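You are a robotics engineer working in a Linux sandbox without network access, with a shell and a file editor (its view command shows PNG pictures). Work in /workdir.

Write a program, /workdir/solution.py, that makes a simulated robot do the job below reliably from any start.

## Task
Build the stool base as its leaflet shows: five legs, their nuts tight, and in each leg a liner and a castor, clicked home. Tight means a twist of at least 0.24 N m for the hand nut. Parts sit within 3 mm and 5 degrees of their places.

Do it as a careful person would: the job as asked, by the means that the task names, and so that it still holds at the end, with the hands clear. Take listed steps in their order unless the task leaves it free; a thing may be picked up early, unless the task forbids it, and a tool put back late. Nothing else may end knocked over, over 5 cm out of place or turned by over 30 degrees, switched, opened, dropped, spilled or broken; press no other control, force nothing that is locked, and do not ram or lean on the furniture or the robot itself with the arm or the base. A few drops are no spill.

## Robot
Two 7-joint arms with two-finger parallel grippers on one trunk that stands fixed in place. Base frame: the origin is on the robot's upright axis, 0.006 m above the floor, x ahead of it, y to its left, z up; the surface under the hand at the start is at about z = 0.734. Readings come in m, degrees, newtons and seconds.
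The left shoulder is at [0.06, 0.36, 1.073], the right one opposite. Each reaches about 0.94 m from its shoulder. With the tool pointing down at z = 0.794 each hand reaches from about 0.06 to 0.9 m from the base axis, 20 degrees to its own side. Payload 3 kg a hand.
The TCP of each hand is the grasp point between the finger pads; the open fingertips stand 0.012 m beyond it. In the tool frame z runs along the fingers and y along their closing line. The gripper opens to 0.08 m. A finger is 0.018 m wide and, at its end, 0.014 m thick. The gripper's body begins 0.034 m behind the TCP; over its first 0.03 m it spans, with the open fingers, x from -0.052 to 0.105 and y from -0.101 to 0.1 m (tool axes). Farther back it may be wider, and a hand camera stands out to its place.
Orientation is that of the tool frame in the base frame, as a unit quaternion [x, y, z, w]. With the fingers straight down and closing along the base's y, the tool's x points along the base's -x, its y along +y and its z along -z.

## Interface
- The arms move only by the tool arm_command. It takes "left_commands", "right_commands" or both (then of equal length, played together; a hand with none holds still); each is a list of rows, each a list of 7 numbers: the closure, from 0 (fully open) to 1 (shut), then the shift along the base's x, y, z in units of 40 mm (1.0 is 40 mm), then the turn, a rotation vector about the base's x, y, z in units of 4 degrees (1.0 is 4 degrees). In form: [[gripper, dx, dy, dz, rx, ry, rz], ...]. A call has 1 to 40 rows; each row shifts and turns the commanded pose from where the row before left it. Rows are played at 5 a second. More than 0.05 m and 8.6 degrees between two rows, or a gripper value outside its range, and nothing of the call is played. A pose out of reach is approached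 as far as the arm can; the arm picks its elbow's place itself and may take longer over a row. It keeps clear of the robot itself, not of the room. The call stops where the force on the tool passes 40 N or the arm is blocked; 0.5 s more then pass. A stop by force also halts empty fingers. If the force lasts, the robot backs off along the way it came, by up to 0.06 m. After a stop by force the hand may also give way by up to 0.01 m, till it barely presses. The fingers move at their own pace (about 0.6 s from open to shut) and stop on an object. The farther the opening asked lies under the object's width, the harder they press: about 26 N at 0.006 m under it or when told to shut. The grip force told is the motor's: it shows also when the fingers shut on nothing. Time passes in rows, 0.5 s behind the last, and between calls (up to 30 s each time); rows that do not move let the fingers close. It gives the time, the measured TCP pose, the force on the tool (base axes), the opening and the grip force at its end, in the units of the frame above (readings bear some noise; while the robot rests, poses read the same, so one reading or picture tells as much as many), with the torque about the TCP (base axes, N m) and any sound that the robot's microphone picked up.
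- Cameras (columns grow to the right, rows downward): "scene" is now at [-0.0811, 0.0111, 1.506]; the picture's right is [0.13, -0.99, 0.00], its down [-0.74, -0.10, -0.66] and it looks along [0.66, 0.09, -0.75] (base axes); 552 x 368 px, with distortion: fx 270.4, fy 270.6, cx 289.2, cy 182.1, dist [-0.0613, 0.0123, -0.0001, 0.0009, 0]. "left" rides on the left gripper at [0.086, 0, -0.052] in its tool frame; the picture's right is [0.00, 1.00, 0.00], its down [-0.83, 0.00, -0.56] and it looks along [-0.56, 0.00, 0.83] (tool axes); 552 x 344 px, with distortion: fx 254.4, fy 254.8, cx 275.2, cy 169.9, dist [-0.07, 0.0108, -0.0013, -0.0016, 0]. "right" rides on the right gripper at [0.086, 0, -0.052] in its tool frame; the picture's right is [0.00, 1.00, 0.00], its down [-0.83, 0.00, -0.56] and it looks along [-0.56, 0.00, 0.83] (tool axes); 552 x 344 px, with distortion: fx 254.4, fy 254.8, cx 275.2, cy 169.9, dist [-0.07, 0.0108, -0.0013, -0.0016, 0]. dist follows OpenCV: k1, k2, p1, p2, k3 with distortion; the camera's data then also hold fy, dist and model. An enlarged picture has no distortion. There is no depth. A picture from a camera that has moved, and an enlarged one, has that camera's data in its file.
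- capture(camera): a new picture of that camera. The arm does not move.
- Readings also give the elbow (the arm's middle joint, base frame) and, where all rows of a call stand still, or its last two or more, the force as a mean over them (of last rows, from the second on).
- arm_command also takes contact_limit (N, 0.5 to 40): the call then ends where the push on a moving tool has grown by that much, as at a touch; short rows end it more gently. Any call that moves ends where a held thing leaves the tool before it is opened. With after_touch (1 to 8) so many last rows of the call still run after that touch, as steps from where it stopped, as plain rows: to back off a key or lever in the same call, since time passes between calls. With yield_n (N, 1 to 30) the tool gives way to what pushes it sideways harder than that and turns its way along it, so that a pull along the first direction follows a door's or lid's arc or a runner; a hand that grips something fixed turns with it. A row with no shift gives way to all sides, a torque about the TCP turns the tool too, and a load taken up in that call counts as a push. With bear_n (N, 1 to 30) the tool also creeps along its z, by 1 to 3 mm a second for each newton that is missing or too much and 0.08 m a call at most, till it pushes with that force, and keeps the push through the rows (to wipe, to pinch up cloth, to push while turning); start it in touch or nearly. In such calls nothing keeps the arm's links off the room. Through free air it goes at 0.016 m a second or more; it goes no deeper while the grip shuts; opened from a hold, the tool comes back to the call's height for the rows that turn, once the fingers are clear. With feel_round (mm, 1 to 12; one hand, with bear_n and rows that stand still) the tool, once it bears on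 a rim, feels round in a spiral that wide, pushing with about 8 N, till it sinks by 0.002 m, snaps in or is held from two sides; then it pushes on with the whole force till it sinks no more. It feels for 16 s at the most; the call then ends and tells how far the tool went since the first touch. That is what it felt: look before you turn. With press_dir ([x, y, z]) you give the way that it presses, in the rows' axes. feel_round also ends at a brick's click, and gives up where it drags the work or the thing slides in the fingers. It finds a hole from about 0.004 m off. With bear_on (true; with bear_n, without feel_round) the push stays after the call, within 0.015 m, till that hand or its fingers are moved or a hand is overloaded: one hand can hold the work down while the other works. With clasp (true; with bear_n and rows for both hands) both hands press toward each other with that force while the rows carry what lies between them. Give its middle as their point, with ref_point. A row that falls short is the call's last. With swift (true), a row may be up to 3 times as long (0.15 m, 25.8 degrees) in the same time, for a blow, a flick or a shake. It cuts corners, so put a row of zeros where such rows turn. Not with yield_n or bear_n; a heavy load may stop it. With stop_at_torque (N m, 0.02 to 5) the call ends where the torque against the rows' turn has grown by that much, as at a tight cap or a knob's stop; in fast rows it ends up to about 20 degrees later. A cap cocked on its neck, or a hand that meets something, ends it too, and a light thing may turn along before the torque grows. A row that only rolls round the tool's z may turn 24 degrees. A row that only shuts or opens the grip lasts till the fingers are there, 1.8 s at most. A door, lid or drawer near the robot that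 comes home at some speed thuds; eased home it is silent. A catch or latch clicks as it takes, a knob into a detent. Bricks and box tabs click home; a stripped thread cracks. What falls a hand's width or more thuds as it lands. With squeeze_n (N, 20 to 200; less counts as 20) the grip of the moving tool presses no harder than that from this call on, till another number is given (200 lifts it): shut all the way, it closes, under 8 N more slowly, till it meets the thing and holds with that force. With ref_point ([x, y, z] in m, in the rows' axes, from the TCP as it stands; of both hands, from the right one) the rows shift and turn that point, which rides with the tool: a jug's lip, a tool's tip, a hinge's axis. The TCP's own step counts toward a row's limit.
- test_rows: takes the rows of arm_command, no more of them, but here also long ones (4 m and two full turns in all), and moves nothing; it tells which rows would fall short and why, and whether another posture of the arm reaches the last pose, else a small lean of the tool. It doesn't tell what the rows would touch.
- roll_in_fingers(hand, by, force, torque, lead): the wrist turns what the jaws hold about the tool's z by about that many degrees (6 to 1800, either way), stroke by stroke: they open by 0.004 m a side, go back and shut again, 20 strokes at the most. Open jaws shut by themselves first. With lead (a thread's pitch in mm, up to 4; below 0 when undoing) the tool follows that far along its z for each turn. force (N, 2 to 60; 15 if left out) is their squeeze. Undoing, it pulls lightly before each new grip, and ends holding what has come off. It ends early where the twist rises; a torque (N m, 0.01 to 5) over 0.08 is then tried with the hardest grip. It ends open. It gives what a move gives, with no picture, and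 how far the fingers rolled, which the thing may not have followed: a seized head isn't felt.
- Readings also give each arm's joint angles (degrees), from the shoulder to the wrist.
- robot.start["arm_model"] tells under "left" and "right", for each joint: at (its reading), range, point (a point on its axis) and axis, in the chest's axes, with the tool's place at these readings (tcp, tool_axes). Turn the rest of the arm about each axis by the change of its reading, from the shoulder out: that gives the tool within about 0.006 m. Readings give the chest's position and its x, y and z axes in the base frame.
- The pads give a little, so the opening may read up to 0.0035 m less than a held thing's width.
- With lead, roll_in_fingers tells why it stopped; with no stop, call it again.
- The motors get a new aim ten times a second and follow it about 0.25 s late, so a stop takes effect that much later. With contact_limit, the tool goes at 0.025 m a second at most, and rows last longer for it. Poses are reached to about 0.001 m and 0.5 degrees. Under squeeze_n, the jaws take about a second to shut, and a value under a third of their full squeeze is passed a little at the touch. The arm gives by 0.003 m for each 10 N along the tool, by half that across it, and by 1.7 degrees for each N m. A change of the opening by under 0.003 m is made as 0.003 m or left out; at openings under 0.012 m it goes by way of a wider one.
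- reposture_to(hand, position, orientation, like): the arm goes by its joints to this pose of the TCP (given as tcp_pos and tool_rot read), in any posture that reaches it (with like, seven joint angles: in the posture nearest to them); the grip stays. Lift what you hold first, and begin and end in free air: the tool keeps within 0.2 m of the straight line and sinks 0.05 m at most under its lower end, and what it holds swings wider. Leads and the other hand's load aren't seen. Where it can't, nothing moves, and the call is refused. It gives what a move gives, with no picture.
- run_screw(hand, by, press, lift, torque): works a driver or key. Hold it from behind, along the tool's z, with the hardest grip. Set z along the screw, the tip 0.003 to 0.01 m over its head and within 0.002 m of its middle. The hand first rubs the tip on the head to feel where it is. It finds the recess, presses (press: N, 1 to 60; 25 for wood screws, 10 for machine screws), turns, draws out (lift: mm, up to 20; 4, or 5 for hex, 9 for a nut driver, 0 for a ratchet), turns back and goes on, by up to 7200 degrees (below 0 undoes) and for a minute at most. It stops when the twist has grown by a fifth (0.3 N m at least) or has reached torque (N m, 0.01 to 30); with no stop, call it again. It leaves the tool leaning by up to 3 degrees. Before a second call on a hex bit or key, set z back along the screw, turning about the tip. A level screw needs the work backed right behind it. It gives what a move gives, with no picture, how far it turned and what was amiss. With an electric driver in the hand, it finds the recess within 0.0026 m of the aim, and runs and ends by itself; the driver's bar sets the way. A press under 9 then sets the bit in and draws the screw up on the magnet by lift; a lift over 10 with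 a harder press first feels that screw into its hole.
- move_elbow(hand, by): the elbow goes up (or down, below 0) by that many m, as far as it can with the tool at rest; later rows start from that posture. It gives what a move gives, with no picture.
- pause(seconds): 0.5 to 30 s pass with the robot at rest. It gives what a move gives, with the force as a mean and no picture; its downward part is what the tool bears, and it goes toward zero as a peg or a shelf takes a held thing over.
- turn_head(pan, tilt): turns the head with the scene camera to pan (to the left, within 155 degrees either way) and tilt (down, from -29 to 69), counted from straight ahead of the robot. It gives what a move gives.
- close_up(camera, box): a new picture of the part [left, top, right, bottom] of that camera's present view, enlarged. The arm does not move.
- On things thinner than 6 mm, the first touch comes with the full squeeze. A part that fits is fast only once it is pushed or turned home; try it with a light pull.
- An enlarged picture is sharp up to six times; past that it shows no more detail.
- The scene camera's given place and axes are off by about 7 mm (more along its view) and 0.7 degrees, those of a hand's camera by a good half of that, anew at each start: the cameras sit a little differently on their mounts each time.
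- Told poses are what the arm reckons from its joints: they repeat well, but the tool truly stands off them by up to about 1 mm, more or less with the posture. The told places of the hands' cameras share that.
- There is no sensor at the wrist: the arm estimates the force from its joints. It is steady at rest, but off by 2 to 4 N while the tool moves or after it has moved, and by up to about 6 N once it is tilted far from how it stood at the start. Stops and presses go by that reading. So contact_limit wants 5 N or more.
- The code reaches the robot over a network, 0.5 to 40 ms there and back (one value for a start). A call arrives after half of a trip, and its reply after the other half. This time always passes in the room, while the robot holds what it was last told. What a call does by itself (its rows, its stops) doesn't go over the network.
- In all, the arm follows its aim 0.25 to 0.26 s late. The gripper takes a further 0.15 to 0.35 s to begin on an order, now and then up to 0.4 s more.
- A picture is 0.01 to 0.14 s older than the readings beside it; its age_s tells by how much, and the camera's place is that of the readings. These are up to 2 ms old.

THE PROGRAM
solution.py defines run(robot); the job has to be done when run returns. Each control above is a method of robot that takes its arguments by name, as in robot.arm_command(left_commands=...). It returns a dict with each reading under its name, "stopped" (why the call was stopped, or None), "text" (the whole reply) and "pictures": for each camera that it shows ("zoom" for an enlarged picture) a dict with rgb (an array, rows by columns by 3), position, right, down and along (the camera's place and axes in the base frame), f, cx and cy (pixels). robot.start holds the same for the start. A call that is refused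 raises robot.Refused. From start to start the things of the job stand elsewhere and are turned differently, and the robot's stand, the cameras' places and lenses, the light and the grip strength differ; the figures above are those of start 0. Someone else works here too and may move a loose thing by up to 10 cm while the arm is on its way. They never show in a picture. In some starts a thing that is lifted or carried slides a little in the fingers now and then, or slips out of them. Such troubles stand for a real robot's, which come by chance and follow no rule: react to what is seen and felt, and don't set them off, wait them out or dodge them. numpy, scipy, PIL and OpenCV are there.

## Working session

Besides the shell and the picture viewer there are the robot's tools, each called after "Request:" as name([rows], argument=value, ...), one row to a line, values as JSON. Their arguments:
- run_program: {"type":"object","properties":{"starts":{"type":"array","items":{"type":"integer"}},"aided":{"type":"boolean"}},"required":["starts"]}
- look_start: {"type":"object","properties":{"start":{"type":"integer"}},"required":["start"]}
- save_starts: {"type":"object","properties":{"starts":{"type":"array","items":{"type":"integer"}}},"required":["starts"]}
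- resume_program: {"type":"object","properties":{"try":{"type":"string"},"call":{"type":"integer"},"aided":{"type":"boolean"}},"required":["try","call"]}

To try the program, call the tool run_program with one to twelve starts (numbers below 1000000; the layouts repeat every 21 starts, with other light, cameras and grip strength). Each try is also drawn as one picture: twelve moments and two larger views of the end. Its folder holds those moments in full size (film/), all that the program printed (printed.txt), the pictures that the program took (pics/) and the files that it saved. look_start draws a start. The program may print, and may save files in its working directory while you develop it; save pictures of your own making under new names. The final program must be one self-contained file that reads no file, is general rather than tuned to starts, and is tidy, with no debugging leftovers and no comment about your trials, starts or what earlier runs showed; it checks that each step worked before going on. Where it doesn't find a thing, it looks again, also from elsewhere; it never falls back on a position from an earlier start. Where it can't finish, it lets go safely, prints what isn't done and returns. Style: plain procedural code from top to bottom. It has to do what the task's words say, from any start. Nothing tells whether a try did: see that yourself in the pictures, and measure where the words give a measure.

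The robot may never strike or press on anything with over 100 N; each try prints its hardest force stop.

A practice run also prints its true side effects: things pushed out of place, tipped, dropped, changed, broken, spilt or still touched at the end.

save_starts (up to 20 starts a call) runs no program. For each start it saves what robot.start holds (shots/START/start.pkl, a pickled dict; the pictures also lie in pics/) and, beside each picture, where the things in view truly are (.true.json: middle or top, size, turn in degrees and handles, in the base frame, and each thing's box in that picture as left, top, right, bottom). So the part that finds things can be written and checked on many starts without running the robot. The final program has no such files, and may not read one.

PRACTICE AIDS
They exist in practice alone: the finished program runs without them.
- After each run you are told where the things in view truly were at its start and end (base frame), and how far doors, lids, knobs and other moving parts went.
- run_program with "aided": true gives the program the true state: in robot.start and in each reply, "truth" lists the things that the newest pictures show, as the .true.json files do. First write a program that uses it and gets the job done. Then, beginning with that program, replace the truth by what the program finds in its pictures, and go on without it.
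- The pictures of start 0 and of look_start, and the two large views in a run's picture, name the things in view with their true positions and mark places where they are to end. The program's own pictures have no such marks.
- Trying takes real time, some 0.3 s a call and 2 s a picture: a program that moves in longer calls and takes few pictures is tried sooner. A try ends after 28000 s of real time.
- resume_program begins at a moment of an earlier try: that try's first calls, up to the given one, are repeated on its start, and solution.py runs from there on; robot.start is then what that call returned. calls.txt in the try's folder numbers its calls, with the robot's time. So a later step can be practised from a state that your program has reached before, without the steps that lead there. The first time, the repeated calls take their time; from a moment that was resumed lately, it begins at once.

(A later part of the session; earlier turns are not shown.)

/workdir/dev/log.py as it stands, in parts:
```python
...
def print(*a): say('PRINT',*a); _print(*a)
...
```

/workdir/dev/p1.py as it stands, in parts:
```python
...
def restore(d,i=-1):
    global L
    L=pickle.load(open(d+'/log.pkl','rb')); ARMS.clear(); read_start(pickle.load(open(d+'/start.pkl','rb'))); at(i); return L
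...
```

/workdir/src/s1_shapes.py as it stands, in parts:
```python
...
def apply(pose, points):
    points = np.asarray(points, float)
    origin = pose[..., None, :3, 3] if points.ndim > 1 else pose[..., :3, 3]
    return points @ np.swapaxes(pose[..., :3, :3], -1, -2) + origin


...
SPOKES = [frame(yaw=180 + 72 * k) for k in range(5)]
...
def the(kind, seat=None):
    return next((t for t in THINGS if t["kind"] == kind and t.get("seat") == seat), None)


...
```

Request:
run_program(starts=[4001,4002,4003,4004,4005,4006,4007,4008,4009,4010,4011,4012], aided=true)

```text
start 4001: the program ran to its end; ended at 2088 s after 1672 calls; force stops 0; side effects: none; picture: runs/033_start4001/film.png
truly, at the start (base frame, m): stool leg middle [0.464, -0.162, 0.756], turned -85.0 degrees; socket liner middle [0.406, 0.534, 0.764], turned -85.0 degrees; stool leg middle [0.534, -0.157, 0.756], turned -85.0 degrees; socket liner middle [0.482, 0.54, 0.764], turned -85.0 degrees; stool leg middle [0.6, -0.179, 0.756], turned 97.0 degrees; socket liner middle [0.557, 0.546, 0.764], turned -85.0 degrees; stool leg middle [0.673, -0.145, 0.756], turned -85.0 degrees; socket liner middle [0.633, 0.553, 0.764], turned -85.0 degrees; stool leg middle [0.8, -0.086, 0.756], turned -64.0 degrees; socket liner middle [0.709, 0.559, 0.764], turned -85.0 degrees; hand nut middle [0.411, 0.475, 0.777], turned -85.0 degrees; new castor middle [0.415, 0.598, 0.786], turned -85.0 degrees; hand nut middle [0.487, 0.481, 0.777], turned -85.0 degrees; new castor middle [0.457, 0.293, 0.767], turned 20.0 degrees; hand nut middle [0.562, 0.488, 0.777], turned -85.0 degrees; new castor middle [0.611, 0.676, 0.756], turned 118.0 degrees
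truly, at the end (base frame, m): socket liner middle [0.424, 0.197, 0.788], turned -85.0 degrees; stool leg middle [0.504, 0.204, 0.78], turned -175.0 degrees; new castor middle [0.415, 0.206, 0.818], turned 44.0 degrees
leg 3: the leg could not be set in place
The stool base is built.

start 4002: the program ran to its end; ended at 2051 s after 1652 calls; force stops 0; side effects: none; picture: runs/033_start4002/film.png
truly, at the start (base frame, m): stool leg middle [0.493, -0.223, 0.765], turned -84.0 degrees; socket liner middle [0.421, 0.472, 0.773], turned -84.0 degrees; stool leg middle [0.563, -0.216, 0.765], turned -84.0 degrees; socket liner middle [0.497, 0.479, 0.773], turned -84.0 degrees; stool leg middle [0.632, -0.209, 0.765], turned -84.0 degrees; socket liner middle [0.572, 0.487, 0.773], turned -84.0 degrees; stool leg middle [0.704, -0.193, 0.765], turned 106.0 degrees; socket liner middle [0.648, 0.495, 0.773], turned -84.0 degrees; stool leg middle [0.848, -0.124, 0.765], turned -118.0 degrees; socket liner middle [0.723, 0.503, 0.773], turned -84.0 degrees; hand nut middle [0.427, 0.413, 0.785], turned -84.0 degrees; new castor middle [0.438, 0.636, 0.763], turned 176.0 degrees; hand nut middle [0.503, 0.421, 0.785], turned -84.0 degrees; new castor middle [0.542, 0.575, 0.788], turned -164.0 degrees; hand nut middle [0.578, 0.429, 0.785], turned -84.0 degrees; new castor middle [0.587, 0.283, 0.775], turned 144.0 degrees
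truly, at the end (base frame, m): socket liner middle [0.445, 0.135, 0.797], turned -156.0 degrees; stool leg middle [0.525, 0.143, 0.789], turned -174.0 degrees; new castor middle [0.436, 0.144, 0.827], turned 45.0 degrees
leg 4: the leg has slipped out of the fingers
leg 5: the fingers did not get the castor
The stool base is built.

start 4003: the program ran to its end; ended at 2466 s after 1994 calls; force stops 1, the hardest at 45 N; side effects: none; picture: runs/033_start4003/film.png
truly, at the start (base frame, m): stool leg middle [0.494, -0.2, 0.764], turned -85.0 degrees; socket liner middle [0.534, 0.469, 0.772], turned -93.0 degrees; stool leg middle [0.566, -0.232, 0.764], turned -93.0 degrees; socket liner middle [0.609, 0.465, 0.772], turned -93.0 degrees; stool leg middle [0.636, -0.236, 0.764], turned -93.0 degrees; socket liner middle [0.685, 0.461, 0.772], turned -93.0 degrees; stool leg middle [0.706, -0.239, 0.764], turned -93.0 degrees; socket liner middle [0.761, 0.457, 0.772], turned -93.0 degrees; stool leg middle [0.807, -0.187, 0.764], turned 78.0 degrees; socket liner middle [0.837, 0.453, 0.772], turned -93.0 degrees; hand nut middle [0.53, 0.41, 0.784], turned -93.0 degrees; new castor middle [0.481, 0.271, 0.774], turned -174.0 degrees; hand nut middle [0.606, 0.406, 0.784], turned -93.0 degrees; new castor middle [0.584, 0.608, 0.762], turned -41.0 degrees; hand nut middle [0.682, 0.402, 0.784], turned -93.0 degrees; new castor middle [0.596, 0.294, 0.774], turned 108.0 degrees
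truly, at the end (base frame, m): stool leg middle [0.585, 0.13, 0.788], turned 176.0 degrees; socket liner middle [0.505, 0.136, 0.796], turned 126.0 degrees; new castor middle [0.499, 0.147, 0.825], turned 30.0 degrees
leg 4: the hand met something on its way down
leg 5: the leg could not be set in place
The stool base is built.

start 4004: the program ran to its end; ended at 2161 s after 1738 calls; force stops 0; side effects: none; picture: runs/033_start4004/film.png
truly, at the start (base frame, m): stool leg middle [0.443, -0.324, 0.759], turned -94.0 degrees; socket liner middle [0.491, 0.373, 0.767], turned -94.0 degrees; stool leg middle [0.492, -0.183, 0.759], turned -11.0 degrees; socket liner middle [0.567, 0.368, 0.767], turned -94.0 degrees; stool leg middle [0.559, -0.363, 0.759], turned -106.0 degrees; socket liner middle [0.643, 0.363, 0.767], turned -94.0 degrees; stool leg middle [0.82, -0.351, 0.759], turned -78.0 degrees; socket liner middle [0.719, 0.358, 0.767], turned -94.0 degrees; stool leg middle [0.695, -0.255, 0.759], turned -119.0 degrees; socket liner middle [0.794, 0.352, 0.767], turned -94.0 degrees; hand nut middle [0.487, 0.314, 0.779], turned -94.0 degrees; new castor middle [0.51, 0.435, 0.788], turned -94.0 degrees; hand nut middle [0.563, 0.309, 0.779], turned -94.0 degrees; new castor middle [0.461, 0.215, 0.769], turned -162.0 degrees; hand nut middle [0.639, 0.304, 0.779], turned -94.0 degrees; new castor middle [0.579, 0.497, 0.757], turned -48.0 degrees
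truly, at the end (base frame, m): stool leg middle [0.539, 0.033, 0.783], turned 176.0 degrees; socket liner middle [0.459, 0.039, 0.791], turned 176.0 degrees; new castor middle [0.452, 0.051, 0.82], turned 29.0 degrees; lever middle [0.565, -0.664, 0.772], turned -94.0 degrees
The stool base is built.

start 4005: the program ran to its end; ended at 2393 s after 1916 calls; force stops 0; side effects: none; picture: runs/033_start4005/film.png
truly, at the start (base frame, m): stool leg middle [0.546, -0.332, 0.757], turned -84.0 degrees; socket liner middle [0.478, 0.364, 0.765], turned -84.0 degrees; stool leg middle [0.616, -0.325, 0.757], turned -84.0 degrees; socket liner middle [0.553, 0.371, 0.765], turned -84.0 degrees; stool leg middle [0.686, -0.318, 0.757], turned -84.0 degrees; socket liner middle [0.629, 0.378, 0.765], turned -84.0 degrees; stool leg middle [0.755, -0.311, 0.757], turned -84.0 degrees; socket liner middle [0.705, 0.386, 0.765], turned -84.0 degrees; stool leg middle [0.898, -0.201, 0.757], turned -12.0 degrees; socket liner middle [0.78, 0.393, 0.765], turned -84.0 degrees; hand nut middle [0.483, 0.305, 0.777], turned -84.0 degrees; new castor middle [0.547, 0.072, 0.769], turned 161.0 degrees; hand nut middle [0.559, 0.312, 0.777], turned -84.0 degrees; new castor middle [0.499, 0.141, 0.767], turned 125.0 degrees; hand nut middle [0.635, 0.32, 0.777], turned -84.0 degrees; new castor middle [0.482, 0.497, 0.759], turned 84.0 degrees
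truly, at the end (base frame, m): socket liner middle [0.501, 0.029, 0.789], turned -84.0 degrees; stool leg middle [0.581, 0.035, 0.781], turned -175.0 degrees; new castor middle [0.491, 0.037, 0.819], turned 45.0 degrees
leg 1: the leg has slipped out of the fingers
leg 1: no way was found to bring a leg there
castor 4: the castor has slipped out of the fingers
The stool base is built.

start 4006: the program ran to its end; ended at 2134 s after 1686 calls; force stops 0; side effects: none; picture: runs/033_start4006/film.png
truly, at the start (base frame, m): stool leg middle [0.431, -0.309, 0.756], turned -92.0 degrees; socket liner middle [0.45, 0.389, 0.764], turned -92.0 degrees; stool leg middle [0.501, -0.311, 0.756], turned -92.0 degrees; socket liner middle [0.526, 0.387, 0.764], turned -92.0 degrees; stool leg middle [0.571, -0.313, 0.756], turned -92.0 degrees; socket liner middle [0.602, 0.385, 0.764], turned -92.0 degrees; stool leg middle [0.653, -0.213, 0.756], turned 83.0 degrees; socket liner middle [0.678, 0.383, 0.764], turned -92.0 degrees; stool leg middle [0.744, -0.202, 0.756], turned 78.0 degrees; socket liner middle [0.754, 0.381, 0.764], turned -92.0 degrees; hand nut middle [0.448, 0.33, 0.777], turned -92.0 degrees; new castor middle [0.579, 0.186, 0.767], turned 118.0 degrees; hand nut middle [0.524, 0.328, 0.777], turned -92.0 degrees; new castor middle [0.434, 0.61, 0.77], turned -92.0 degrees; hand nut middle [0.6, 0.326, 0.777], turned -92.0 degrees; new castor middle [0.618, 0.448, 0.785], turned -92.0 degrees
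truly, at the end (base frame, m): stool leg middle [0.51, 0.051, 0.78], turned 178.0 degrees; socket liner middle [0.43, 0.054, 0.788], turned 5.0 degrees; new castor middle [0.439, 0.044, 0.818], turned -134.0 degrees; lever middle [0.567, -0.644, 0.769], turned -92.0 degrees
The stool base is built.

start 4007: the program ran to its end; ended at 2279 s after 1799 calls; force stops 0; side effects: none; picture: runs/033_start4007/film.png
truly, at the start (base frame, m): stool leg middle [0.463, -0.122, 0.763], turned 77.0 degrees; socket liner middle [0.552, 0.424, 0.774], turned -94.0 degrees; stool leg middle [0.57, -0.199, 0.766], turned -100.0 degrees; socket liner middle [0.627, 0.418, 0.774], turned -94.0 degrees; stool leg middle [0.637, -0.283, 0.766], turned -94.0 degrees; socket liner middle [0.703, 0.412, 0.774], turned -94.0 degrees; stool leg middle [0.706, -0.289, 0.766], turned -94.0 degrees; socket liner middle [0.779, 0.406, 0.774], turned -94.0 degrees; stool leg middle [0.863, -0.301, 0.766], turned 168.0 degrees; socket liner middle [0.855, 0.4, 0.774], turned -94.0 degrees; hand nut middle [0.547, 0.365, 0.787], turned -94.0 degrees; new castor middle [0.576, 0.294, 0.777], turned 165.0 degrees; hand nut middle [0.623, 0.359, 0.787], turned -94.0 degrees; new castor middle [0.675, 0.497, 0.792], turned -163.0 degrees; hand nut middle [0.699, 0.353, 0.787], turned -94.0 degrees; new castor middle [0.536, 0.169, 0.777], turned 173.0 degrees
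truly, at the end (base frame, m): stool leg middle [0.596, 0.083, 0.79], turned 175.0 degrees; socket liner middle [0.516, 0.09, 0.798], turned 97.0 degrees; new castor middle [0.509, 0.101, 0.828], turned 29.0 degrees; lever middle [0.616, -0.614, 0.779], turned -94.0 degrees
castor 2: the castor has slipped out of the fingers
castor 1: the castor has slipped out of the fingers
The stool base is built.

start 4008: the program ran to its end; ended at 2061 s after 1677 calls; force stops 0; side effects: none; picture: runs/033_start4008/film.png
truly, at the start (base frame, m): stool leg middle [0.359, -0.279, 0.764], turned -85.0 degrees; socket liner middle [0.302, 0.417, 0.772], turned -85.0 degrees; stool leg middle [0.428, -0.274, 0.764], turned -85.0 degrees; socket liner middle [0.378, 0.423, 0.772], turned -85.0 degrees; stool leg middle [0.498, -0.268, 0.764], turned -85.0 degrees; socket liner middle [0.453, 0.429, 0.772], turned -85.0 degrees; stool leg middle [0.567, -0.143, 0.764], turned 80.0 degrees; socket liner middle [0.529, 0.435, 0.772], turned -85.0 degrees; stool leg middle [0.75, -0.13, 0.764], turned -75.0 degrees; socket liner middle [0.605, 0.442, 0.772], turned -85.0 degrees; hand nut middle [0.307, 0.358, 0.785], turned -85.0 degrees; new castor middle [0.438, 0.597, 0.758], turned 67.0 degrees; hand nut middle [0.382, 0.364, 0.785], turned -85.0 degrees; new castor middle [0.335, 0.304, 0.775], turned 134.0 degrees; hand nut middle [0.458, 0.37, 0.785], turned -85.0 degrees; new castor middle [0.463, 0.493, 0.793], turned -85.0 degrees
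truly, at the end (base frame, m): stool leg middle [0.399, 0.088, 0.788], turned -176.0 degrees; socket liner middle [0.319, 0.083, 0.796], turned -155.0 degrees; new castor middle [0.326, 0.094, 0.826], turned -31.0 degrees; glass cloth middle [0.59, 0.698, 0.749], its own corners [[0.409, 0.804, 0.742], [0.43, 0.554, 0.743], [0.774, 0.586, 0.746], [0.75, 0.837, 0.745]], 69% lying open; tissue middle [0.658, -0.685, 0.787], its own corners [[0.713, -0.605, 0.774], [0.726, -0.755, 0.774], [0.617, -0.756, 0.83], [0.608, -0.619, 0.831]], 75% lying open
The stool base is built.

start 4009: the program ran to its end; ended at 2226 s after 1792 calls; force stops 0; side effects: none; picture: runs/033_start4009/film.png
truly, at the start (base frame, m): stool leg middle [0.437, -0.214, 0.758], turned -92.0 degrees; socket liner middle [0.46, 0.484, 0.766], turned -92.0 degrees; stool leg middle [0.507, -0.216, 0.758], turned -92.0 degrees; socket liner middle [0.536, 0.482, 0.766], turned -92.0 degrees; stool leg middle [0.577, -0.218, 0.758], turned -92.0 degrees; socket liner middle [0.612, 0.479, 0.766], turned -92.0 degrees; stool leg middle [0.647, -0.221, 0.758], turned -92.0 degrees; socket liner middle [0.688, 0.477, 0.766], turned -92.0 degrees; stool leg middle [0.809, -0.175, 0.758], turned 3.0 degrees; socket liner middle [0.764, 0.474, 0.766], turned -92.0 degrees; hand nut middle [0.458, 0.425, 0.779], turned -92.0 degrees; new castor middle [0.456, 0.63, 0.757], turned -57.0 degrees; hand nut middle [0.534, 0.423, 0.779], turned -92.0 degrees; new castor middle [0.495, 0.221, 0.769], turned -177.0 degrees; hand nut middle [0.61, 0.42, 0.779], turned -92.0 degrees; new castor middle [0.461, 0.358, 0.769], turned -41.0 degrees
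truly, at the end (base frame, m): stool leg middle [0.519, 0.145, 0.782], turned 178.0 degrees; socket liner middle [0.439, 0.147, 0.791], turned -141.0 degrees; new castor middle [0.433, 0.159, 0.82], turned 29.0 degrees
nut 5: the fingers did not get the nut
nut 1: no way was found to bring a nut there
The stool base is built.

start 4010: the program ran to its end; ended at 2123 s after 1778 calls; force stops 0; side effects: none; picture: runs/033_start4010/film.png
truly, at the start (base frame, m): stool leg middle [0.381, -0.262, 0.773], turned 107.0 degrees; socket liner middle [0.326, 0.414, 0.781], turned -84.0 degrees; stool leg middle [0.478, -0.197, 0.773], turned -83.0 degrees; socket liner middle [0.402, 0.422, 0.781], turned -84.0 degrees; stool leg middle [0.538, -0.267, 0.773], turned -84.0 degrees; socket liner middle [0.477, 0.429, 0.781], turned -84.0 degrees; stool leg middle [0.608, -0.259, 0.773], turned -84.0 degrees; socket liner middle [0.553, 0.437, 0.781], turned -84.0 degrees; stool leg middle [0.76, -0.135, 0.773], turned 163.0 degrees; socket liner middle [0.628, 0.445, 0.781], turned -84.0 degrees; hand nut middle [0.332, 0.355, 0.793], turned -84.0 degrees; new castor middle [0.377, 0.223, 0.783], turned 91.0 degrees; hand nut middle [0.408, 0.363, 0.793], turned -84.0 degrees; new castor middle [0.429, 0.254, 0.783], turned -76.0 degrees; hand nut middle [0.483, 0.371, 0.793], turned -84.0 degrees; new castor middle [0.485, 0.494, 0.802], turned -84.0 degrees
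truly, at the end (base frame, m): stool leg middle [0.431, 0.086, 0.797], turned -174.0 degrees; socket liner middle [0.352, 0.077, 0.805], turned -75.0 degrees; new castor middle [0.361, 0.086, 0.834], turned -46.0 degrees; glass cloth middle [0.608, 0.702, 0.758], its own corners [[0.424, 0.803, 0.751], [0.448, 0.556, 0.752], [0.794, 0.594, 0.754], [0.765, 0.844, 0.754]], 69% lying open
The stool base is built.

start 4011: the program ran to its end; ended at 2299 s after 1842 calls; force stops 0; side effects: none; picture: runs/033_start4011/film.png
truly, at the start (base frame, m): stool leg middle [0.446, -0.246, 0.773], turned -98.0 degrees; socket liner middle [0.495, 0.451, 0.781], turned -94.0 degrees; stool leg middle [0.51, -0.251, 0.773], turned -94.0 degrees; socket liner middle [0.571, 0.445, 0.781], turned -94.0 degrees; stool leg middle [0.58, -0.257, 0.773], turned -94.0 degrees; socket liner middle [0.646, 0.439, 0.781], turned -94.0 degrees; stool leg middle [0.65, -0.262, 0.773], turned -94.0 degrees; socket liner middle [0.722, 0.433, 0.781], turned -94.0 degrees; stool leg middle [0.819, -0.264, 0.773], turned -30.0 degrees; socket liner middle [0.798, 0.427, 0.781], turned -94.0 degrees; hand nut middle [0.49, 0.392, 0.794], turned -94.0 degrees; new castor middle [0.514, 0.512, 0.802], turned -94.0 degrees; hand nut middle [0.566, 0.386, 0.794], turned -94.0 degrees; new castor middle [0.463, 0.295, 0.784], turned 98.0 degrees; hand nut middle [0.642, 0.38, 0.794], turned -94.0 degrees; new castor middle [0.624, 0.587, 0.772], turned 174.0 degrees
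truly, at the end (base frame, m): socket liner middle [0.458, 0.116, 0.805], turned 1.0 degrees; stool leg middle [0.538, 0.11, 0.797], turned 176.0 degrees; new castor middle [0.452, 0.127, 0.835], turned 29.0 degrees; tissue middle [0.672, -0.694, 0.796], its own corners [[0.739, -0.624, 0.783], [0.727, -0.773, 0.783], [0.62, -0.758, 0.838], [0.633, -0.621, 0.84]], 75% lying open
nut 4: the fingers did not get the nut
The stool base is built.

start 4012: the program ran to its end; ended at 2396 s after 1846 calls; force stops 0; side effects: none; picture: runs/033_start4012/film.png
truly, at the start (base frame, m): stool leg middle [0.479, -0.354, 0.755], turned -93.0 degrees; socket liner middle [0.517, 0.343, 0.763], turned -93.0 degrees; stool leg middle [0.553, -0.255, 0.755], turned -101.0 degrees; socket liner middle [0.593, 0.339, 0.763], turned -93.0 degrees; stool leg middle [0.619, -0.362, 0.755], turned -93.0 degrees; socket liner middle [0.669, 0.335, 0.763], turned -93.0 degrees; stool leg middle [0.711, -0.365, 0.755], turned -109.0 degrees; socket liner middle [0.745, 0.331, 0.763], turned -93.0 degrees; stool leg middle [0.881, -0.281, 0.755], turned 157.0 degrees; socket liner middle [0.821, 0.327, 0.763], turned -93.0 degrees; hand nut middle [0.514, 0.284, 0.776], turned -93.0 degrees; new castor middle [0.541, 0.192, 0.766], turned -138.0 degrees; hand nut middle [0.59, 0.28, 0.776], turned -93.0 degrees; new castor middle [0.609, 0.47, 0.758], turned 86.0 degrees; hand nut middle [0.666, 0.276, 0.776], turned -93.0 degrees; new castor middle [0.687, 0.397, 0.785], turned -93.0 degrees
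truly, at the end (base frame, m): stool leg middle [0.57, 0.004, 0.779], turned 177.0 degrees; socket liner middle [0.489, 0.008, 0.788], turned -96.0 degrees; new castor middle [0.483, 0.02, 0.817], turned 29.0 degrees; lever middle [0.606, -0.692, 0.768], turned -93.0 degrees
leg 3: the hand met something on its way down
leg 3: the leg has slipped out of the fingers
leg 5: the leg has slipped out of the fingers
The stool base is built.
```

```bash
cd /workdir/dev; python3 fin.py 033 | sed 's/  */ /g; s/\[ /[/g; s/\. / /g; s/\.\]/]/g; s/ \]/]/g' | cut -c1-170
```

```text
033_start4001 hub None hub-jig [-0.7 -1 -0.1]
 leg [-1.5 -1.2 0] [-0.9 -1 0] [-0.3 -1.1 0] [0.1 -1.3 0] [-0.3 -1.6 0]
 nut [-0.3 1.5] [0.2 1.5] - [-1.2 1.5] -
 liner [-1.1 -1.2 0] [-0.9 -0.9 -0.1] [-0.4 -2.1 -0.1] [0.1 -0.7 1] [-0.1 -1.9 0.1]
 castor [0.5 0] - [0.4 0] [0.5 0] -
033_start4002 hub None hub-jig [-0.9 0 0.4]
 leg [-0.6 -1.1 0] [-1.8 -1.2 0] [-0.2 -0 0] [-0.4 -1.8 0] [-0.7 -1.3 0]
 nut [-0.9 0.8] [0.2 0.8] - [-0.2 0.8] -
 liner [-0.2 -2.2 0.3] [-0.8 -3.2 0.3] [-0.9 -0.1 0.3] [0.3 -2.6 0.3] [0.7 -1.2 0.3]
 castor - [0.8 0] [0.8 0] - [0.8 0]
033_start4003 hub None hub-jig [-0.5 0.4 -0.3]
 leg [-0.1 0.3 0] [-0.3 -0.4 0] [-0.5 -0.9 0] [-1.4 -1.3 0] [-1.9 0.3 0]
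 nut - - [-0.3 2] [-0.6 2] [-0 2]
 liner [0.1 -0.8 1.5] [0.8 -1.8 1.5] [-0.2 -0.8 1.5] [-0.9 -1.6 1.5] [-1.1 1 1.5]
 castor [1 0] [1 0] [1 0] - -
033_start4004 hub None hub-jig [-0.3 -0.5 0]
 leg [-1.2 -1 0] [-1.1 -1.3 0] [0.1 0.2 0] [-0.6 -1.1 0] [-0.7 -0 0]
 nut [-0.4 0.3] - [-0.6 0.3] [0.2 0.3] -
 liner [-1 -1.4 -0.2] [-0.5 -3.3 -0.1] [0.2 -0.4 -0.1] [-0.7 -1.5 -0.2] [-0.4 -0.5 -0.3]
 castor [-0.7 0] [-0.6 0] [-0.6 0] - -
033_start4005 hub None hub-jig [0.4 -0.7 -0.2]
 leg [-0.6 0.7 0] [-0.7 -0.2 0] [-0.7 -0.4 0] [-1 0.8 0] [-0.7 0.8 0]
 nut [-0.1 1.4] - [0.1 1.3] [0.5 1.3] -
 liner [-0.4 -0.7 0.9] [-0.8 0.4 0.8] [-0.8 -1.8 0.8] [-0.2 0.4 0.8] [-0.1 1 0.9]
 castor - [1.3 0] [1.3 0] [1.3 0] -
033_start4006 hub None hub-jig [-0.4 -0.3 0.1]
 leg [0.2 -0.3 0] [-1.3 -0.3 0] [-1.2 -0.3 0] [-0.5 0.2 0] [-0.3 0.2 0]
 nut [-0.6 2.4] - - [-0.2 2.4] [-0.4 2.4]
 liner [0.3 -1.1 0.8] [-0.6 -0.3 0.9] [-0.6 -0.1 0.9] [-0.7 0.1 0.9] [-0.9 0.8 0.8]
 castor [1.3 0] - [1.4 0] - [1.3 0]
033_start4007 hub None hub-jig [-0.2 -0.4 -0.3]
 leg [-1.4 1 0] [0.2 0.3 0] [0 -0.6 0] [-0.6 -1.6 0] [-1.3 -0.3 0]
 nut - - [-0.5 2.7] [-1.4 2.7] [-0.3 2.7]
 liner [-1.1 0.7 1.2] [0.8 -0.5 1.2] [0.9 -0.8 1.2] [-0.3 -2.2 1.2] [-1.2 -0.6 1.2]
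 castor - - [1.7 0] [1.7 0] [1.7 0]
033_start4008 hub None hub-jig [0 0.7 0.1]
 leg [-0.6 -0.4 0] [1.1 -1.3 0] [0 -3.1 0] [-1.7 -2.2 0] [-3.4 -1.5 0]
 nut [1.6 1.5] [-0.1 1.5] - - [0.2 1.5]
 liner [-0.5 -2.3 0] [1.3 -2.2 0.1] [0.8 -3.6 -0] [-0.8 -3.6 -0.1] [-1.8 -3.6 -0.1]
 castor - - [0.5 0] [0.4 0] [0.4 0]
033_start4009 hub None hub-jig [-0.7 -0.2 -0]
 leg [-0.7 -0.5 0] [-1 -2 0] [-0.1 0.2 0] [-0 -0.5 0] [-0.2 -0.6 0]
 nut [-0.9 1.6] [0.3 1.6] - [0.3 1.6] -
 liner [-0.7 -0 1] [-0.6 -4 0.1] [-0.3 0 0.2] [-0.2 -0.4 0.2] [-0.1 -1 0.1]
 castor [0.5 0] - [0.7 0] - [0.6 0]
033_start4010 hub None hub-jig [-0.2 -0.7 0]
 leg [-0.1 -0.1 0] [-1.2 -1 0] [-0.9 -0.2 0] [-1 0.1 0] [0.2 0.7 0]
 nut [-0 1.7] [-0.6 1.7] - - [0.9 1.7]
 liner [-0.6 0.9 1.2] [-0.6 0.1 1.2] [-0.7 -0.9 1.1] [-0.3 0.3 1.1] [-0.1 0.5 1.2]
 castor [0.7 0] [0.7 0] - [0.6 0] -
033_start4011 hub None hub-jig [0.4 -0.8 -0.3]
 leg [1.1 -1 0] [-1 -2 0] [-1.4 0.2 0] [-1.1 1.8 0] [-0.6 -1.4 0]
 nut [-0.6 1.8] [-1.6 1.8] [-0.1 1.8] - -
 liner [1.3 -0.5 0.3] [0.2 -1.7 0.3] [-1.3 0.5 0.3] [-0.7 3.2 0.3] [0.4 -2.1 0.4]
 castor - - [0.8 0] [0.8 0] [0.9 0]Traceback (most recent call last):
  File "/workdir/dev/fin.py", line 19, in <module>
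    if norm(p)<.02 and e['call']>=done[('nut' if k=='leg' else k,s)]: last[k,s]=np.r_[p*1000,t['tilt']]
                                  ~~~~^^^^^^^^^^^^^^^^^^^^^^^^^^^^^^
KeyError: ('castor', 4)
```

```bash
cd /workdir/dev; for r in 4001 4003; do echo == $r; ./o 033_start$r . 170 | grep -B9 -A3 -E "PRINT leg|STOP.*force" | head -70; done
```

```text
== 4001
#126 inspect v64 nut [-128 278 33] 0.56>0.66 moved 1 seat None err [-1.1 -0.3 -0.5] tilt 0/0
#126 PLAN leg 2 leg [-207 -362 12] left cost 0.7 grip [-30 0 3] 32 0 lean 0 cam-0.0 -> 2 lean 0 cam-0.0 22s
#129 confirm v66 leg True 0.56 [-0.1 0.1 -0.2 0 0 -0.2] err [0 -1.4 -0.2] tilt 0/0
#139 carry 399 mm 8 s [0.4 -0.5 0 -0.2 0.2 -0.1]
#140 hold v67 0.24 n112 [-1.9 0.1 -1.1 0 0 0] open 0.032 err [-22.4 13.3 -0.1] tilt 0/0
#141 sight v68 0.44 n182 [-1 -1 -0.2 0]
#143 hold v69 0.39 n109 [-10 0.1 -0.9 0.1 0.1 -0.6] open 0.032 err [-14.4 8.9 0.8] tilt 0/0
#145 carry 16 mm 1 s [0.2 0.2 -0.1 0.1 0.3 0.1]
#146 hold v70 0.62 n97 [-13.4 0.1 0.1 0.4 0.1 0.1] open 0.032 err [-2.6 1.1 1.2] tilt 1/0
#147 PRINT leg 3: the leg could not be set in place
#152 carry 790 mm 13 s [1 -1.2 1.1 0.1 0 0.2]
#153 hold v71 0.47 n96 [-0.6 0 -0.4 0 0 0] open 0.032 err [-0.6 1.5 2.1] tilt 0/1
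#161 push p0 short 2.6 from [0.2 -0.2] end [0 -0.1 2.6 0.3 0.1 -0.3] F [-1.4 0.5 6.6] open 32.0 3:3 3:7
== 4003
#188 PLAN leg 3 castor [193 162 23] left cost 5.6 grip [0 -16 0] 50 0 lean 30 cam+0.5 -> None lean 30 cam+0.5 6s
#191 confirm v74 castor True 0.61 [-0.3 0.1 -0.2 0 -0.1 -0.1] err [312.4 -19 -0.6] tilt 90/90
#206 carry 128 mm 21 s [1.3 0.4 -1.1 -0.1 -0.4 -0.3]
#207 hold v75 0.62 n145 [-0.2 0.1 0.3 0.1 0.2 0.3] open 0.049 err [199.9 7.8 25.1] tilt 90/90
#218 push p1 short 0.4 from [-0.3 -0.3] end [-0.7 0.2 0.4 0 -0.1 0.1] F [-2.3 1.6 7.2] open 49.0 0:6 0:7
#222 confirm v76 castor True 0.73 [-0.2 -0.3 0 0 -0.1 0.1] err [198.4 7.1 -1] tilt 90/90
#226 inspect v77 castor [65 170 23] 0.62>0.65 moved 0 seat None err [198.3 7 -0.7] tilt 90/90
#226 PLAN leg 3 leg [-134 -363 14] left cost 1.0 grip [-30 0 3] 32 0 lean 0 cam-0.0 -> 3 lean 0 cam+0.0 4s
#229 confirm v79 leg True 0.57 [0.8 -0.3 -0.9 0.6 -0.1 -0.4] err [0.6 -1.1 -0.4] tilt 1/0
#233 PRINT leg 4: the hand met something on its way down
#245 inspect v86 leg [-156 -328 -30] 0.61>0.00 moved 60 seat None GONE err [3.4 -59.7 -43.8] tilt 60/0
#249 inspect v88 leg [-163 -269 13] 0.70>0.53 moved 2 seat None err [-0.2 -0.9 -0.6] tilt 0/0
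#249 PLAN leg 3 leg [-163 -269 13] left cost 0.8 grip [-30 0 3] 32 0 lean 0 cam+0.0 -> 3 lean 0 cam+0.0 8s
--
#316 DONE leg 3 wall 868
#316 PLAN leg 4 leg [-65 -362 13] left cost 6.2 grip [-46 0 10] 32 3 lean 10 cam+0.2 -> 4 lean 10 cam+0.2 5s
#319 confirm v96 leg True 0.61 [1 0.8 -0.1 0.2 0 -0.4] err [0 0.4 -0.4] tilt 0/0
#334 carry 404 mm 14 s [-0.1 0 0 -0.1 -0.2 -0.1]
#335 hold v97 0.60 n120 [-0.9 0.3 12 0.7 11.1 0.1] open 0.0319 err [-1.1 2.1 -0.4] tilt 11/12
#336 sight v98 0.63 n242 [-0.4 -0.1 0.1 0]
#338 hold v99 0.62 n119 [0.1 0 0.1 0 0 0] open 0.0319 err [-0.7 2.6 0.2] tilt 0/1
#339 sight v100 0.57 n450 [0 0.2 0.3 -0.1]
#410 push p3 short 14.9 from [-0.1 -0.2] end [-1.7 1.6 14.9 0.4 0 0.4] F [2.4 -0.4 7.2] open 31.5 36:4 36:4 35:5 35:5 35:4 35:5 35:4 35:5 35:4 34:4 20:4 20:4 20:5 20:5 20
#411 PRINT leg 5: the leg could not be set in place
#411 TRAVEL loaded, off 289 mm [14 -5 13 17 -11 -15 -42]
#413 carry 289 mm 3 s [-0.5 -0.8 -0.3 0.1 0.3 0]
#414 hold v101 0.54 n99 [1.1 -0.3 4.1 -0.3 5 -0.3] open 0.0315 err [1.6 1.4 -0.2] tilt 5/6
--
#1629 confirm v254 liner True 0.81 [-0.2 -0.6 -0.2 0 0 0] err [-0.8 -1.3 0] tilt 0/0
#1629 DONE liner 1 wall 4229
#1629 PLAN liner 0 liner [98 338 29] left cost 0.2 grip [0 0 9] 26 0 lean 0 cam-0.0 -> 0 lean 0 cam-0.0 1s
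#1635 confirm v255 liner True 0.88 [-0.2 0 0.1 0 0 0] err [-0.4 0.6 -1] tilt 0/0
#1644 carry 461 mm 9 s [0.7 0.7 0.5 0.1 0.2 0.3]
#1645 hold v256 0.55 n158 [-0.6 0 0.3 0.5 -0.3 0.1] open 0.0247 err [0.5 0.2 -0.7] tilt 1/0
#1646 sight v257 0.60 n142 [-0.6 0.2 -0.1 0]
#1648 hold v258 0.58 n158 [0.3 -0.2 0.1 0.3 0 0.2] open 0.0247 err [0.3 0.2 -0.4] tilt 0/1
#1649 sight v259 0.55 n240 [-0.1 0 -0.1 0]
#1665 STOP arm_command stopped in row 1 (left hand): the force on the tool passed its limit at 45 N (the readings are from after the stop); the commanded pose is now the 
#1666 push p21 short -1.8 from [-0.1 0.2] end [-0.9 0.9 -1.8 -0.1 0.7 -0.1] F [0.7 0.5 2.1] open 23.6 14:6 12:6 11:9 10:13 10:16 8:18 5:20 2:20
#1670 confirm v260 liner True 0.74 [-0.8 0.2 0.3 -0.1 0 0] err [0.4 0.4 -0.7] tilt 0/1
#1673 confirm v261 liner True 0.73 [0.2 0.1 0.3 -0.1 0 0] err [0.6 0.5 -0.4] tilt 0/1
```

```bash
cd /workdir/dev; for r in 4002 4005 4009 4011; do echo == $r; ./o 033_start$r "PLAN|inspect|PRINT|DONE|confirm.*False" 150 | grep -B1 -A5 -E "PRINT (leg|nut|cas|lin)" | head -40; done
```

```text
== 4002
#187 PLAN leg 3 leg [-206 -361 11] left cost 0.8 grip [-30 0 3] 32 0 lean 0 cam-0.0 -> 3 lean 0 cam+0.0 9s
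#200 PRINT leg 4: the leg has slipped out of the fingers
#213 inspect v79 leg [-186 -340 12] 0.49>0.63 moved 27 seat None err [-0.1 -0.6 -0.2] tilt 0/0
#213 PLAN leg 3 leg [-186 -340 12] left cost 0.7 grip [-30 0 3] 32 0 lean 0 cam+0.0 -> 3 lean 0 cam+0.0 7s
#259 DONE leg 3 wall 747
#259 PLAN leg 4 castor [-45 130 22] left cost 3.9 grip [0 -16 0] 50 0 lean 0 cam+0.0 -> None lean 0 cam-0.0 9s
#273 PRINT leg 5: the fingers did not get the castor
#284 inspect v94 castor [-22 112 18] 0.63>0.06 moved 30 seat None GONE err [-46.2 -27.2 -5.4] tilt 84/90
#288 inspect v96 castor [37 117 23] 0.65>0.67 moved 3 seat None err [-0.4 -1.2 0.9] tilt 90/90
#288 PLAN leg 4 castor [37 117 23] left cost 3.8 grip [0 -16 0] 50 0 lean 0 cam-0.0 -> None lean 0 cam+0.0 9s
#320 inspect v101 castor [65 169 23] 0.58>0.67 moved 1 seat None err [-0.7 -1.4 1.1] tilt 90/90
#320 PLAN leg 4 leg [6 -353 11] right cost 3.4 grip [-43 0 5] 32 0 lean 20 cam-0.3 -> 4 lean 20 cam-0.3 5s
== 4005
#432 PLAN leg 0 leg [160 -266 12] right cost 1.8 grip [-44 0 4] 32 0 lean 10 cam-0.2 -> 0 lean 10 cam-0.2 2s
#442 PRINT leg 1: the leg has slipped out of the fingers
#456 inspect v109 leg [242 -248 20] 0.57>0.50 moved 134 seat None err [112.2 -20.1 7.3] tilt 143/0
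#456 PRINT leg 1: no way was found to bring a leg there
#469 inspect v117 leg [292 -244 -22] 0.50>0.35 moved 65 seat None GONE err [161.8 -11.1 -34.2] tilt 63/0
#473 inspect v119 leg [132 -217 12] 0.52>0.67 moved 1 seat None err [0.7 0.3 -0.2] tilt 0/0
#473 PLAN leg 0 leg [132 -217 12] right cost 1.2 grip [-45 0 3] 32 0 lean 0 cam+0.0 -> 0 lean 0 cam+0.0 2s
#529 DONE leg 0 wall 1275
#537 PLAN nut 2 nut [-54 278 32] left cost 0.2 grip [0 0 6] 30 0 lean 0 cam+0.0 -> 2 lean 0 cam-0.0 5s
--
#1590 PLAN castor 3 castor [-194 106 22] left cost 6.6 grip [0 -16 0] 50 0 lean 30 cam+0.5 -> 3 lean 61 cam-0.8 slant -15 4s
#1605 PRINT castor 4: the castor has slipped out of the fingers
#1618 inspect v262 castor [-204 464 10] 0.56>0.62 moved 6 seat None err [0 0 -0.1] tilt 90/90
#1622 inspect v264 castor [-190 104 22] 0.63>0.68 moved 5 seat None err [0.3 0.5 -0.7] tilt 90/90
#1622 PLAN castor 3 castor [-190 104 22] left cost 6.6 grip [0 -16 0] 50 0 lean 30 cam+0.5 -> 3 lean 61 cam-0.8 slant -15 4s
#1669 DONE castor 3 wall 4247
#1669 PLAN castor 4 castor [50 170 22] left cost 6.4 grip [0 -16 0] 50 0 lean 0 cam+0.0 -> None lean 0 cam-0.0 10s
== 4009
#637 PLAN nut 4 nut [-129 277 33] left cost 0.0 grip [0 0 6] 30 0 lean 0 cam+0.0 -> 4 lean 0 cam+0.0 2s
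#647 PRINT nut 5: the fingers did not get the nut
#658 inspect v133 nut [-132 321 5] 0.68>0.00 moved 52 seat None GONE err [-42.9 22.9 -27.9] tilt 120/0
#662 inspect v135 nut [-42 -48 25] 0.54>0.44 moved 13 seat None err [-88.6 -77.1 -30] tilt 120/0
#662 PLAN nut 4 nut [100 278 33] left cost 0.1 grip [0 0 6] 30 0 lean 0 cam-0.0 -> 4 lean 0 cam-0.0 1s
#761 inspect v144 nut [-17 51 55] 0.45>0.61 moved 2 seat 4 err [-61 21.5 -0.2] tilt 0/0
#765 DONE nut 4 wall 2140
--
#966 DONE nut 1 wall 2697
#966 PRINT nut 1: no way was found to bring a nut there
#979 inspect v178 nut [-42 -49 24] 0.44>0.34 moved 2 seat None GONE err [-24.5 3.5 -31] tilt 121/0
#983 inspect v180 nut [-88 300 33] 0.52>0.66 moved 3 seat None err [0.1 0.1 -0.2] tilt 0/0
#983 PLAN nut 0 nut [-88 300 33] left cost 0.0 grip [0 0 6] 30 0 lean 0 cam-0.0 -> 0 lean 0 cam-0.0 1s
#1079 inspect v189 nut [-55 0 54] 0.63>0.58 moved 1 seat 0 err [-0.4 -0.8 -0.4] tilt 0/0
#1083 DONE nut 0 wall 3028
== 4011
#619 PLAN nut 3 nut [-129 278 32] left cost 0.1 grip [0 0 6] 30 0 lean 0 cam+0.0 -> 3 lean 0 cam-0.0 3s
#629 PRINT nut 4: the fingers did not get the nut
#640 inspect v140 nut [-115 298 30] 0.58>0.03 moved 25 seat None GONE err [53.5 -30 -3.5] tilt 98/0
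#644 inspect v142 nut [-47 -31 46] 0.57>0.15 moved 22 seat None GONE err [-89.7 9.2 -9.6] tilt 117/0
#648 inspect v144 nut [-170 324 32] 0.59>0.53 moved 2 seat None err [0.1 -0.4 -1.1] tilt 0/0
#648 PLAN nut 3 nut [23 278 33] left cost 0.1 grip [0 0 6] 30 0 lean 0 cam+0.0 -> 3 lean 0 cam+0.0 3s
#756 inspect v153 nut [45 31 54] 0.48>0.50 moved 1 seat 3 err [6.2 64.2 -1.1] tilt 0/0
```

```bash
cd /workdir/dev; cat > fin2.py <<'EOF'
import sys; A=sys.argv[1:]; sys.argv=['x']
exec(open('p1.py').read())
import re
KN={'stool leg':'leg','hand nut':'nut','socket liner':'liner','new castor':'castor'}
np.set_printoptions(precision=1,suppress=True)
ALL=[]
for d in sorted(sum((glob.glob('../runs/'+a+'*') for a in A),[])):
    txt=open(d+'/out.txt').read()
    if 'is built' not in txt: continue
    restore(d); H=the('hub')['pose']
    c0=max(int(c) for c in re.findall(r'#(\d+) DONE nut',txt)); R=[]
    for e in L[:-1]:
        if e['call']<c0: continue
        T=e['truth'] or []
        N=np.array([apply(inv(H),t['centre'])[:2] for t in T if t['name']=='hand nut']); G=[t for t in T if t['name']=='stool leg']
        if len(N)<3 or len(G)<4: continue
        z=N@[1,1j]; S=np.array([.055*(s[0,0]+1j*s[1,0]) for s in SPOKES]); m=S[abs(z[:,None]-S).argmin(1)]
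        rot=((z-z.mean())*np.conj(m-m.mean())).sum(); rot/=abs(rot); o=z.mean()-rot*m.mean(); r=np.full(5,np.nan*1j)
        for t in G:
            p=(apply(inv(H),t['centre'])[:2]@[1,1j]-o)/rot; k=abs(p-S).argmin(); r[k]=(p/S[k]*.055-.135)*1000
        R.append(r)
    r=np.nanmean(R,0); ALL.append(r)
    sk={int(s):float(c) for s,c in re.findall(r'skew v\d+ (\d) .*centre (\S+)',txt)}
    print(d[8:],len(R),'rad',r.real,'lat',r.imag,'told',np.array([sk[s] for s in range(5)]))
ALL=np.array(ALL); print('mean',np.nanmean(ALL.real,0),np.nanmean(ALL.imag,0),'sd',np.nanstd(ALL.imag,0),'max',np.nanmax(abs(ALL)))
print([t for t in L[-2]['truth'] if t['name']=='stool leg'][:1])
EOF
python3 fin2.py 027 033 | sed 's/  */ /g; s/\[ /[/g; s/\. / /g; s/\.\]/]/g; s/ \]/]/g' | cut -c1-400
```

```text
027_start1003 102 rad [-0.3 -0.3 -0.3 -0.3 -0.4] lat [-0.3 -1 -0.1 -0.4 0.4] told [-0.2 0.8 -0.7 0.5 0.5]
027_start1016 88 rad [-1.1 0.1 -1.3 -0 -1] lat [0.1 -0 -0.1 -0.1 -0.4] told [0.7 -0.6 0.8 0.2 -0.6]
027_start2141 88 rad [-0.5 -0.7 -1.1 -0.7 -1.2] lat [0.5 0.4 -0.3 -1.3 -0.3] told [0.7 -0.4 -1.3 -0.7 -0.7]
027_start3001 97 rad [-0.1 -0.9 -0.6 -1.4 -0.2] lat [0.1 -2 -0.7 -0.8 -0.3] told [-0.2 -1.7 0 -0.2 0.5]
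027_start3013 99 rad [-0.6 0.1 0.3 -0.6 -1] lat [0 -0.1 1.1 -1.1 -0.7] told [-0.2 -0.9 0.8 -0.7 -0.6]
027_start3014 88 rad [0.3 -0.6 0.4 -0.5 -0.2] lat [0.2 -0.9 0.9 -0.3 -0.2] told [-0.2 -1.2 0.8 0.1 -0.2]
027_start3015 97 rad [-0.8 -1.2 -0.8 -0.6 0.1] lat [-0.1 -0.6 0.6 -0.7 0.6] told [-0.2 -0.3 -0.2 -0.6 0.7]
027_start3017 98 rad [-0.6 0.2 -0.3 -0 -0.7] lat [-0.5 -0.1 1.1 0.6 -1] told [-0.6 -0.8 0 0.3 -0.9]
027_start3018 95 rad [-0.8 -0.6 0.1 -1.4 -1] lat [0.2 -0.5 -1.9 0.4 -0.1] told [-0.1 -0.6 -1 0.4 -0.7]
027_start79 93 rad [-0.7 -0.7 -0.4 -0.2 -0.9] lat [-0.3 -0.8 0.6 0.3 0.8] told [-0.7 -1 0.6 0.1 0.1]
033_start4001 88 rad [-0.6 -1 -1.2 -0.5 0.1] lat [1 0.6 0.1 0.7 0.6] told [-0 -0.9 0.3 1.3 1]
033_start4002 83 rad [-0.4 -1.4 -0.8 -1.2 -0.6] lat [0.7 -0.5 0.8 0 1.1] told [0.2 -1.3 0.3 -0.6 0]
033_start4003 93 rad [-0.1 -0.4 -0.7 -1.1 -1.3] lat [0.2 -0.1 -0.2 -0.6 1.1] told [-0.5 -0.1 -0 -0.3 1.4]
033_start4004 98 rad [-1.1 -1 0.4 -0.4 -1] lat [-0.1 -0.3 1 -0.7 0.3] told [-0.9 -0.3 1.3 -0.1 -0.4]
033_start4005 113 rad [-1 -0.9 -0.4 -0.4 -0.8] lat [-0.1 0 -0.9 0.1 -0.1] told [-0.7 -0.4 -0.1 0 0.4]
033_start4006 93 rad [-0 -0.7 -0.9 -0.6 -1] lat [0.8 0.9 0.4 0.7 1.1] told [-0.7 -0.2 -0.4 -0 0.2]
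033_start4007 117 rad [-1 -0.5 -0.6 -0.5 -0.6] lat [1.3 0.5 0.5 -0 0.7] told [0.2 -0.1 0.3 0.5 1.8]
033_start4008 83 rad [-0.7 -0.6 -0.9 -0.6 -0.8] lat [-0.9 -0.5 -0.5 0.3 -0.5] told [-0.9 -0.6 -0.2 0.2 0]
033_start4009 93 rad [-0.2 -0.3 -0.2 -0.7 -0.5] lat [0.5 -1.8 0.1 -0 0.6] told [-0.1 -1.2 0.5 0.7 0.3]
033_start4010 89 rad [-1.1 -1.2 0.1 -0.6 -0.2] lat [-0.2 -0.7 -1.1 -0.8 -0.2] told [0.5 -1.1 -0.5 0 0.1]
033_start4011 93 rad [0.1 -0.6 -0.4 -0.6 -1.3] lat [0.6 0 1.4 1.8 -1.3] told [-0.2 -0.4 0.3 1.7 0]
033_start4012 100 rad [-1.5 -0.9 0.4 -0.7 -0.2] lat [-0.8 1.5 -0 0.8 -0.2] told [-0.9 0.6 0.6 1.3 0.1]
mean [-0.6 -0.6 -0.4 -0.6 -0.7] [0.1 -0.3 0.1 -0.1 0.1] sd [0.5 0.8 0.8 0.7 0.7] max 2.151947672583987
[{'name': 'stool leg', 'centre': [0.57, 0.004, 0.779], 'size': [0.197, 0.036, 0.024], 'yaw': 177.0, 'tilt': 0, 'foot_top_z': [0.767, 0.791]}]
```

```bash
cd /workdir/dev; cat sv.py | cut -c1-250; python3 sv.py 033_start4005 107 108 109 110
```

```text
import sys; sys.argv[0]='x'
exec(open('p1.py').read())
ims=[]
for a in sys.argv[1:]:
    if '_' in a: L=restore(glob.glob('../runs/'+a+'*')[0]); continue
    raw=a.endswith('r'); i=int(a.rstrip('r')); at(i); held=[t for t in THINGS]; at(min(i+1,len(L)-1)); v=vw(i)
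    if v['camera']!='scene':
        nxt=tool(v['camera']); READINGS.update(v['readings']); now=tool(v['camera'])
        for t in THINGS[2:]:
            if opening(v['camera'])<.052 and READINGS[v['camera']+'_grip_force']>10 and norm(spot(t)-nxt[:3,3])<(.065 if t['kind']=='leg' else .025) and t.get('seat') is None and abs(spot(t)[2]-nxt[2,3])<.02: t['pose']=now@inv(nxt)@t['pose']
    im=draw(v,[] if raw else [t for t in THINGS if t['kind']!='jig'],sc=1,gam=.7); cv2.putText(im,a,(5,20),0,.6,(255,255,0),2); ims.append(cv2.resize(im,(552,344)))
mont(ims,3,'/tmp/a.png')
```

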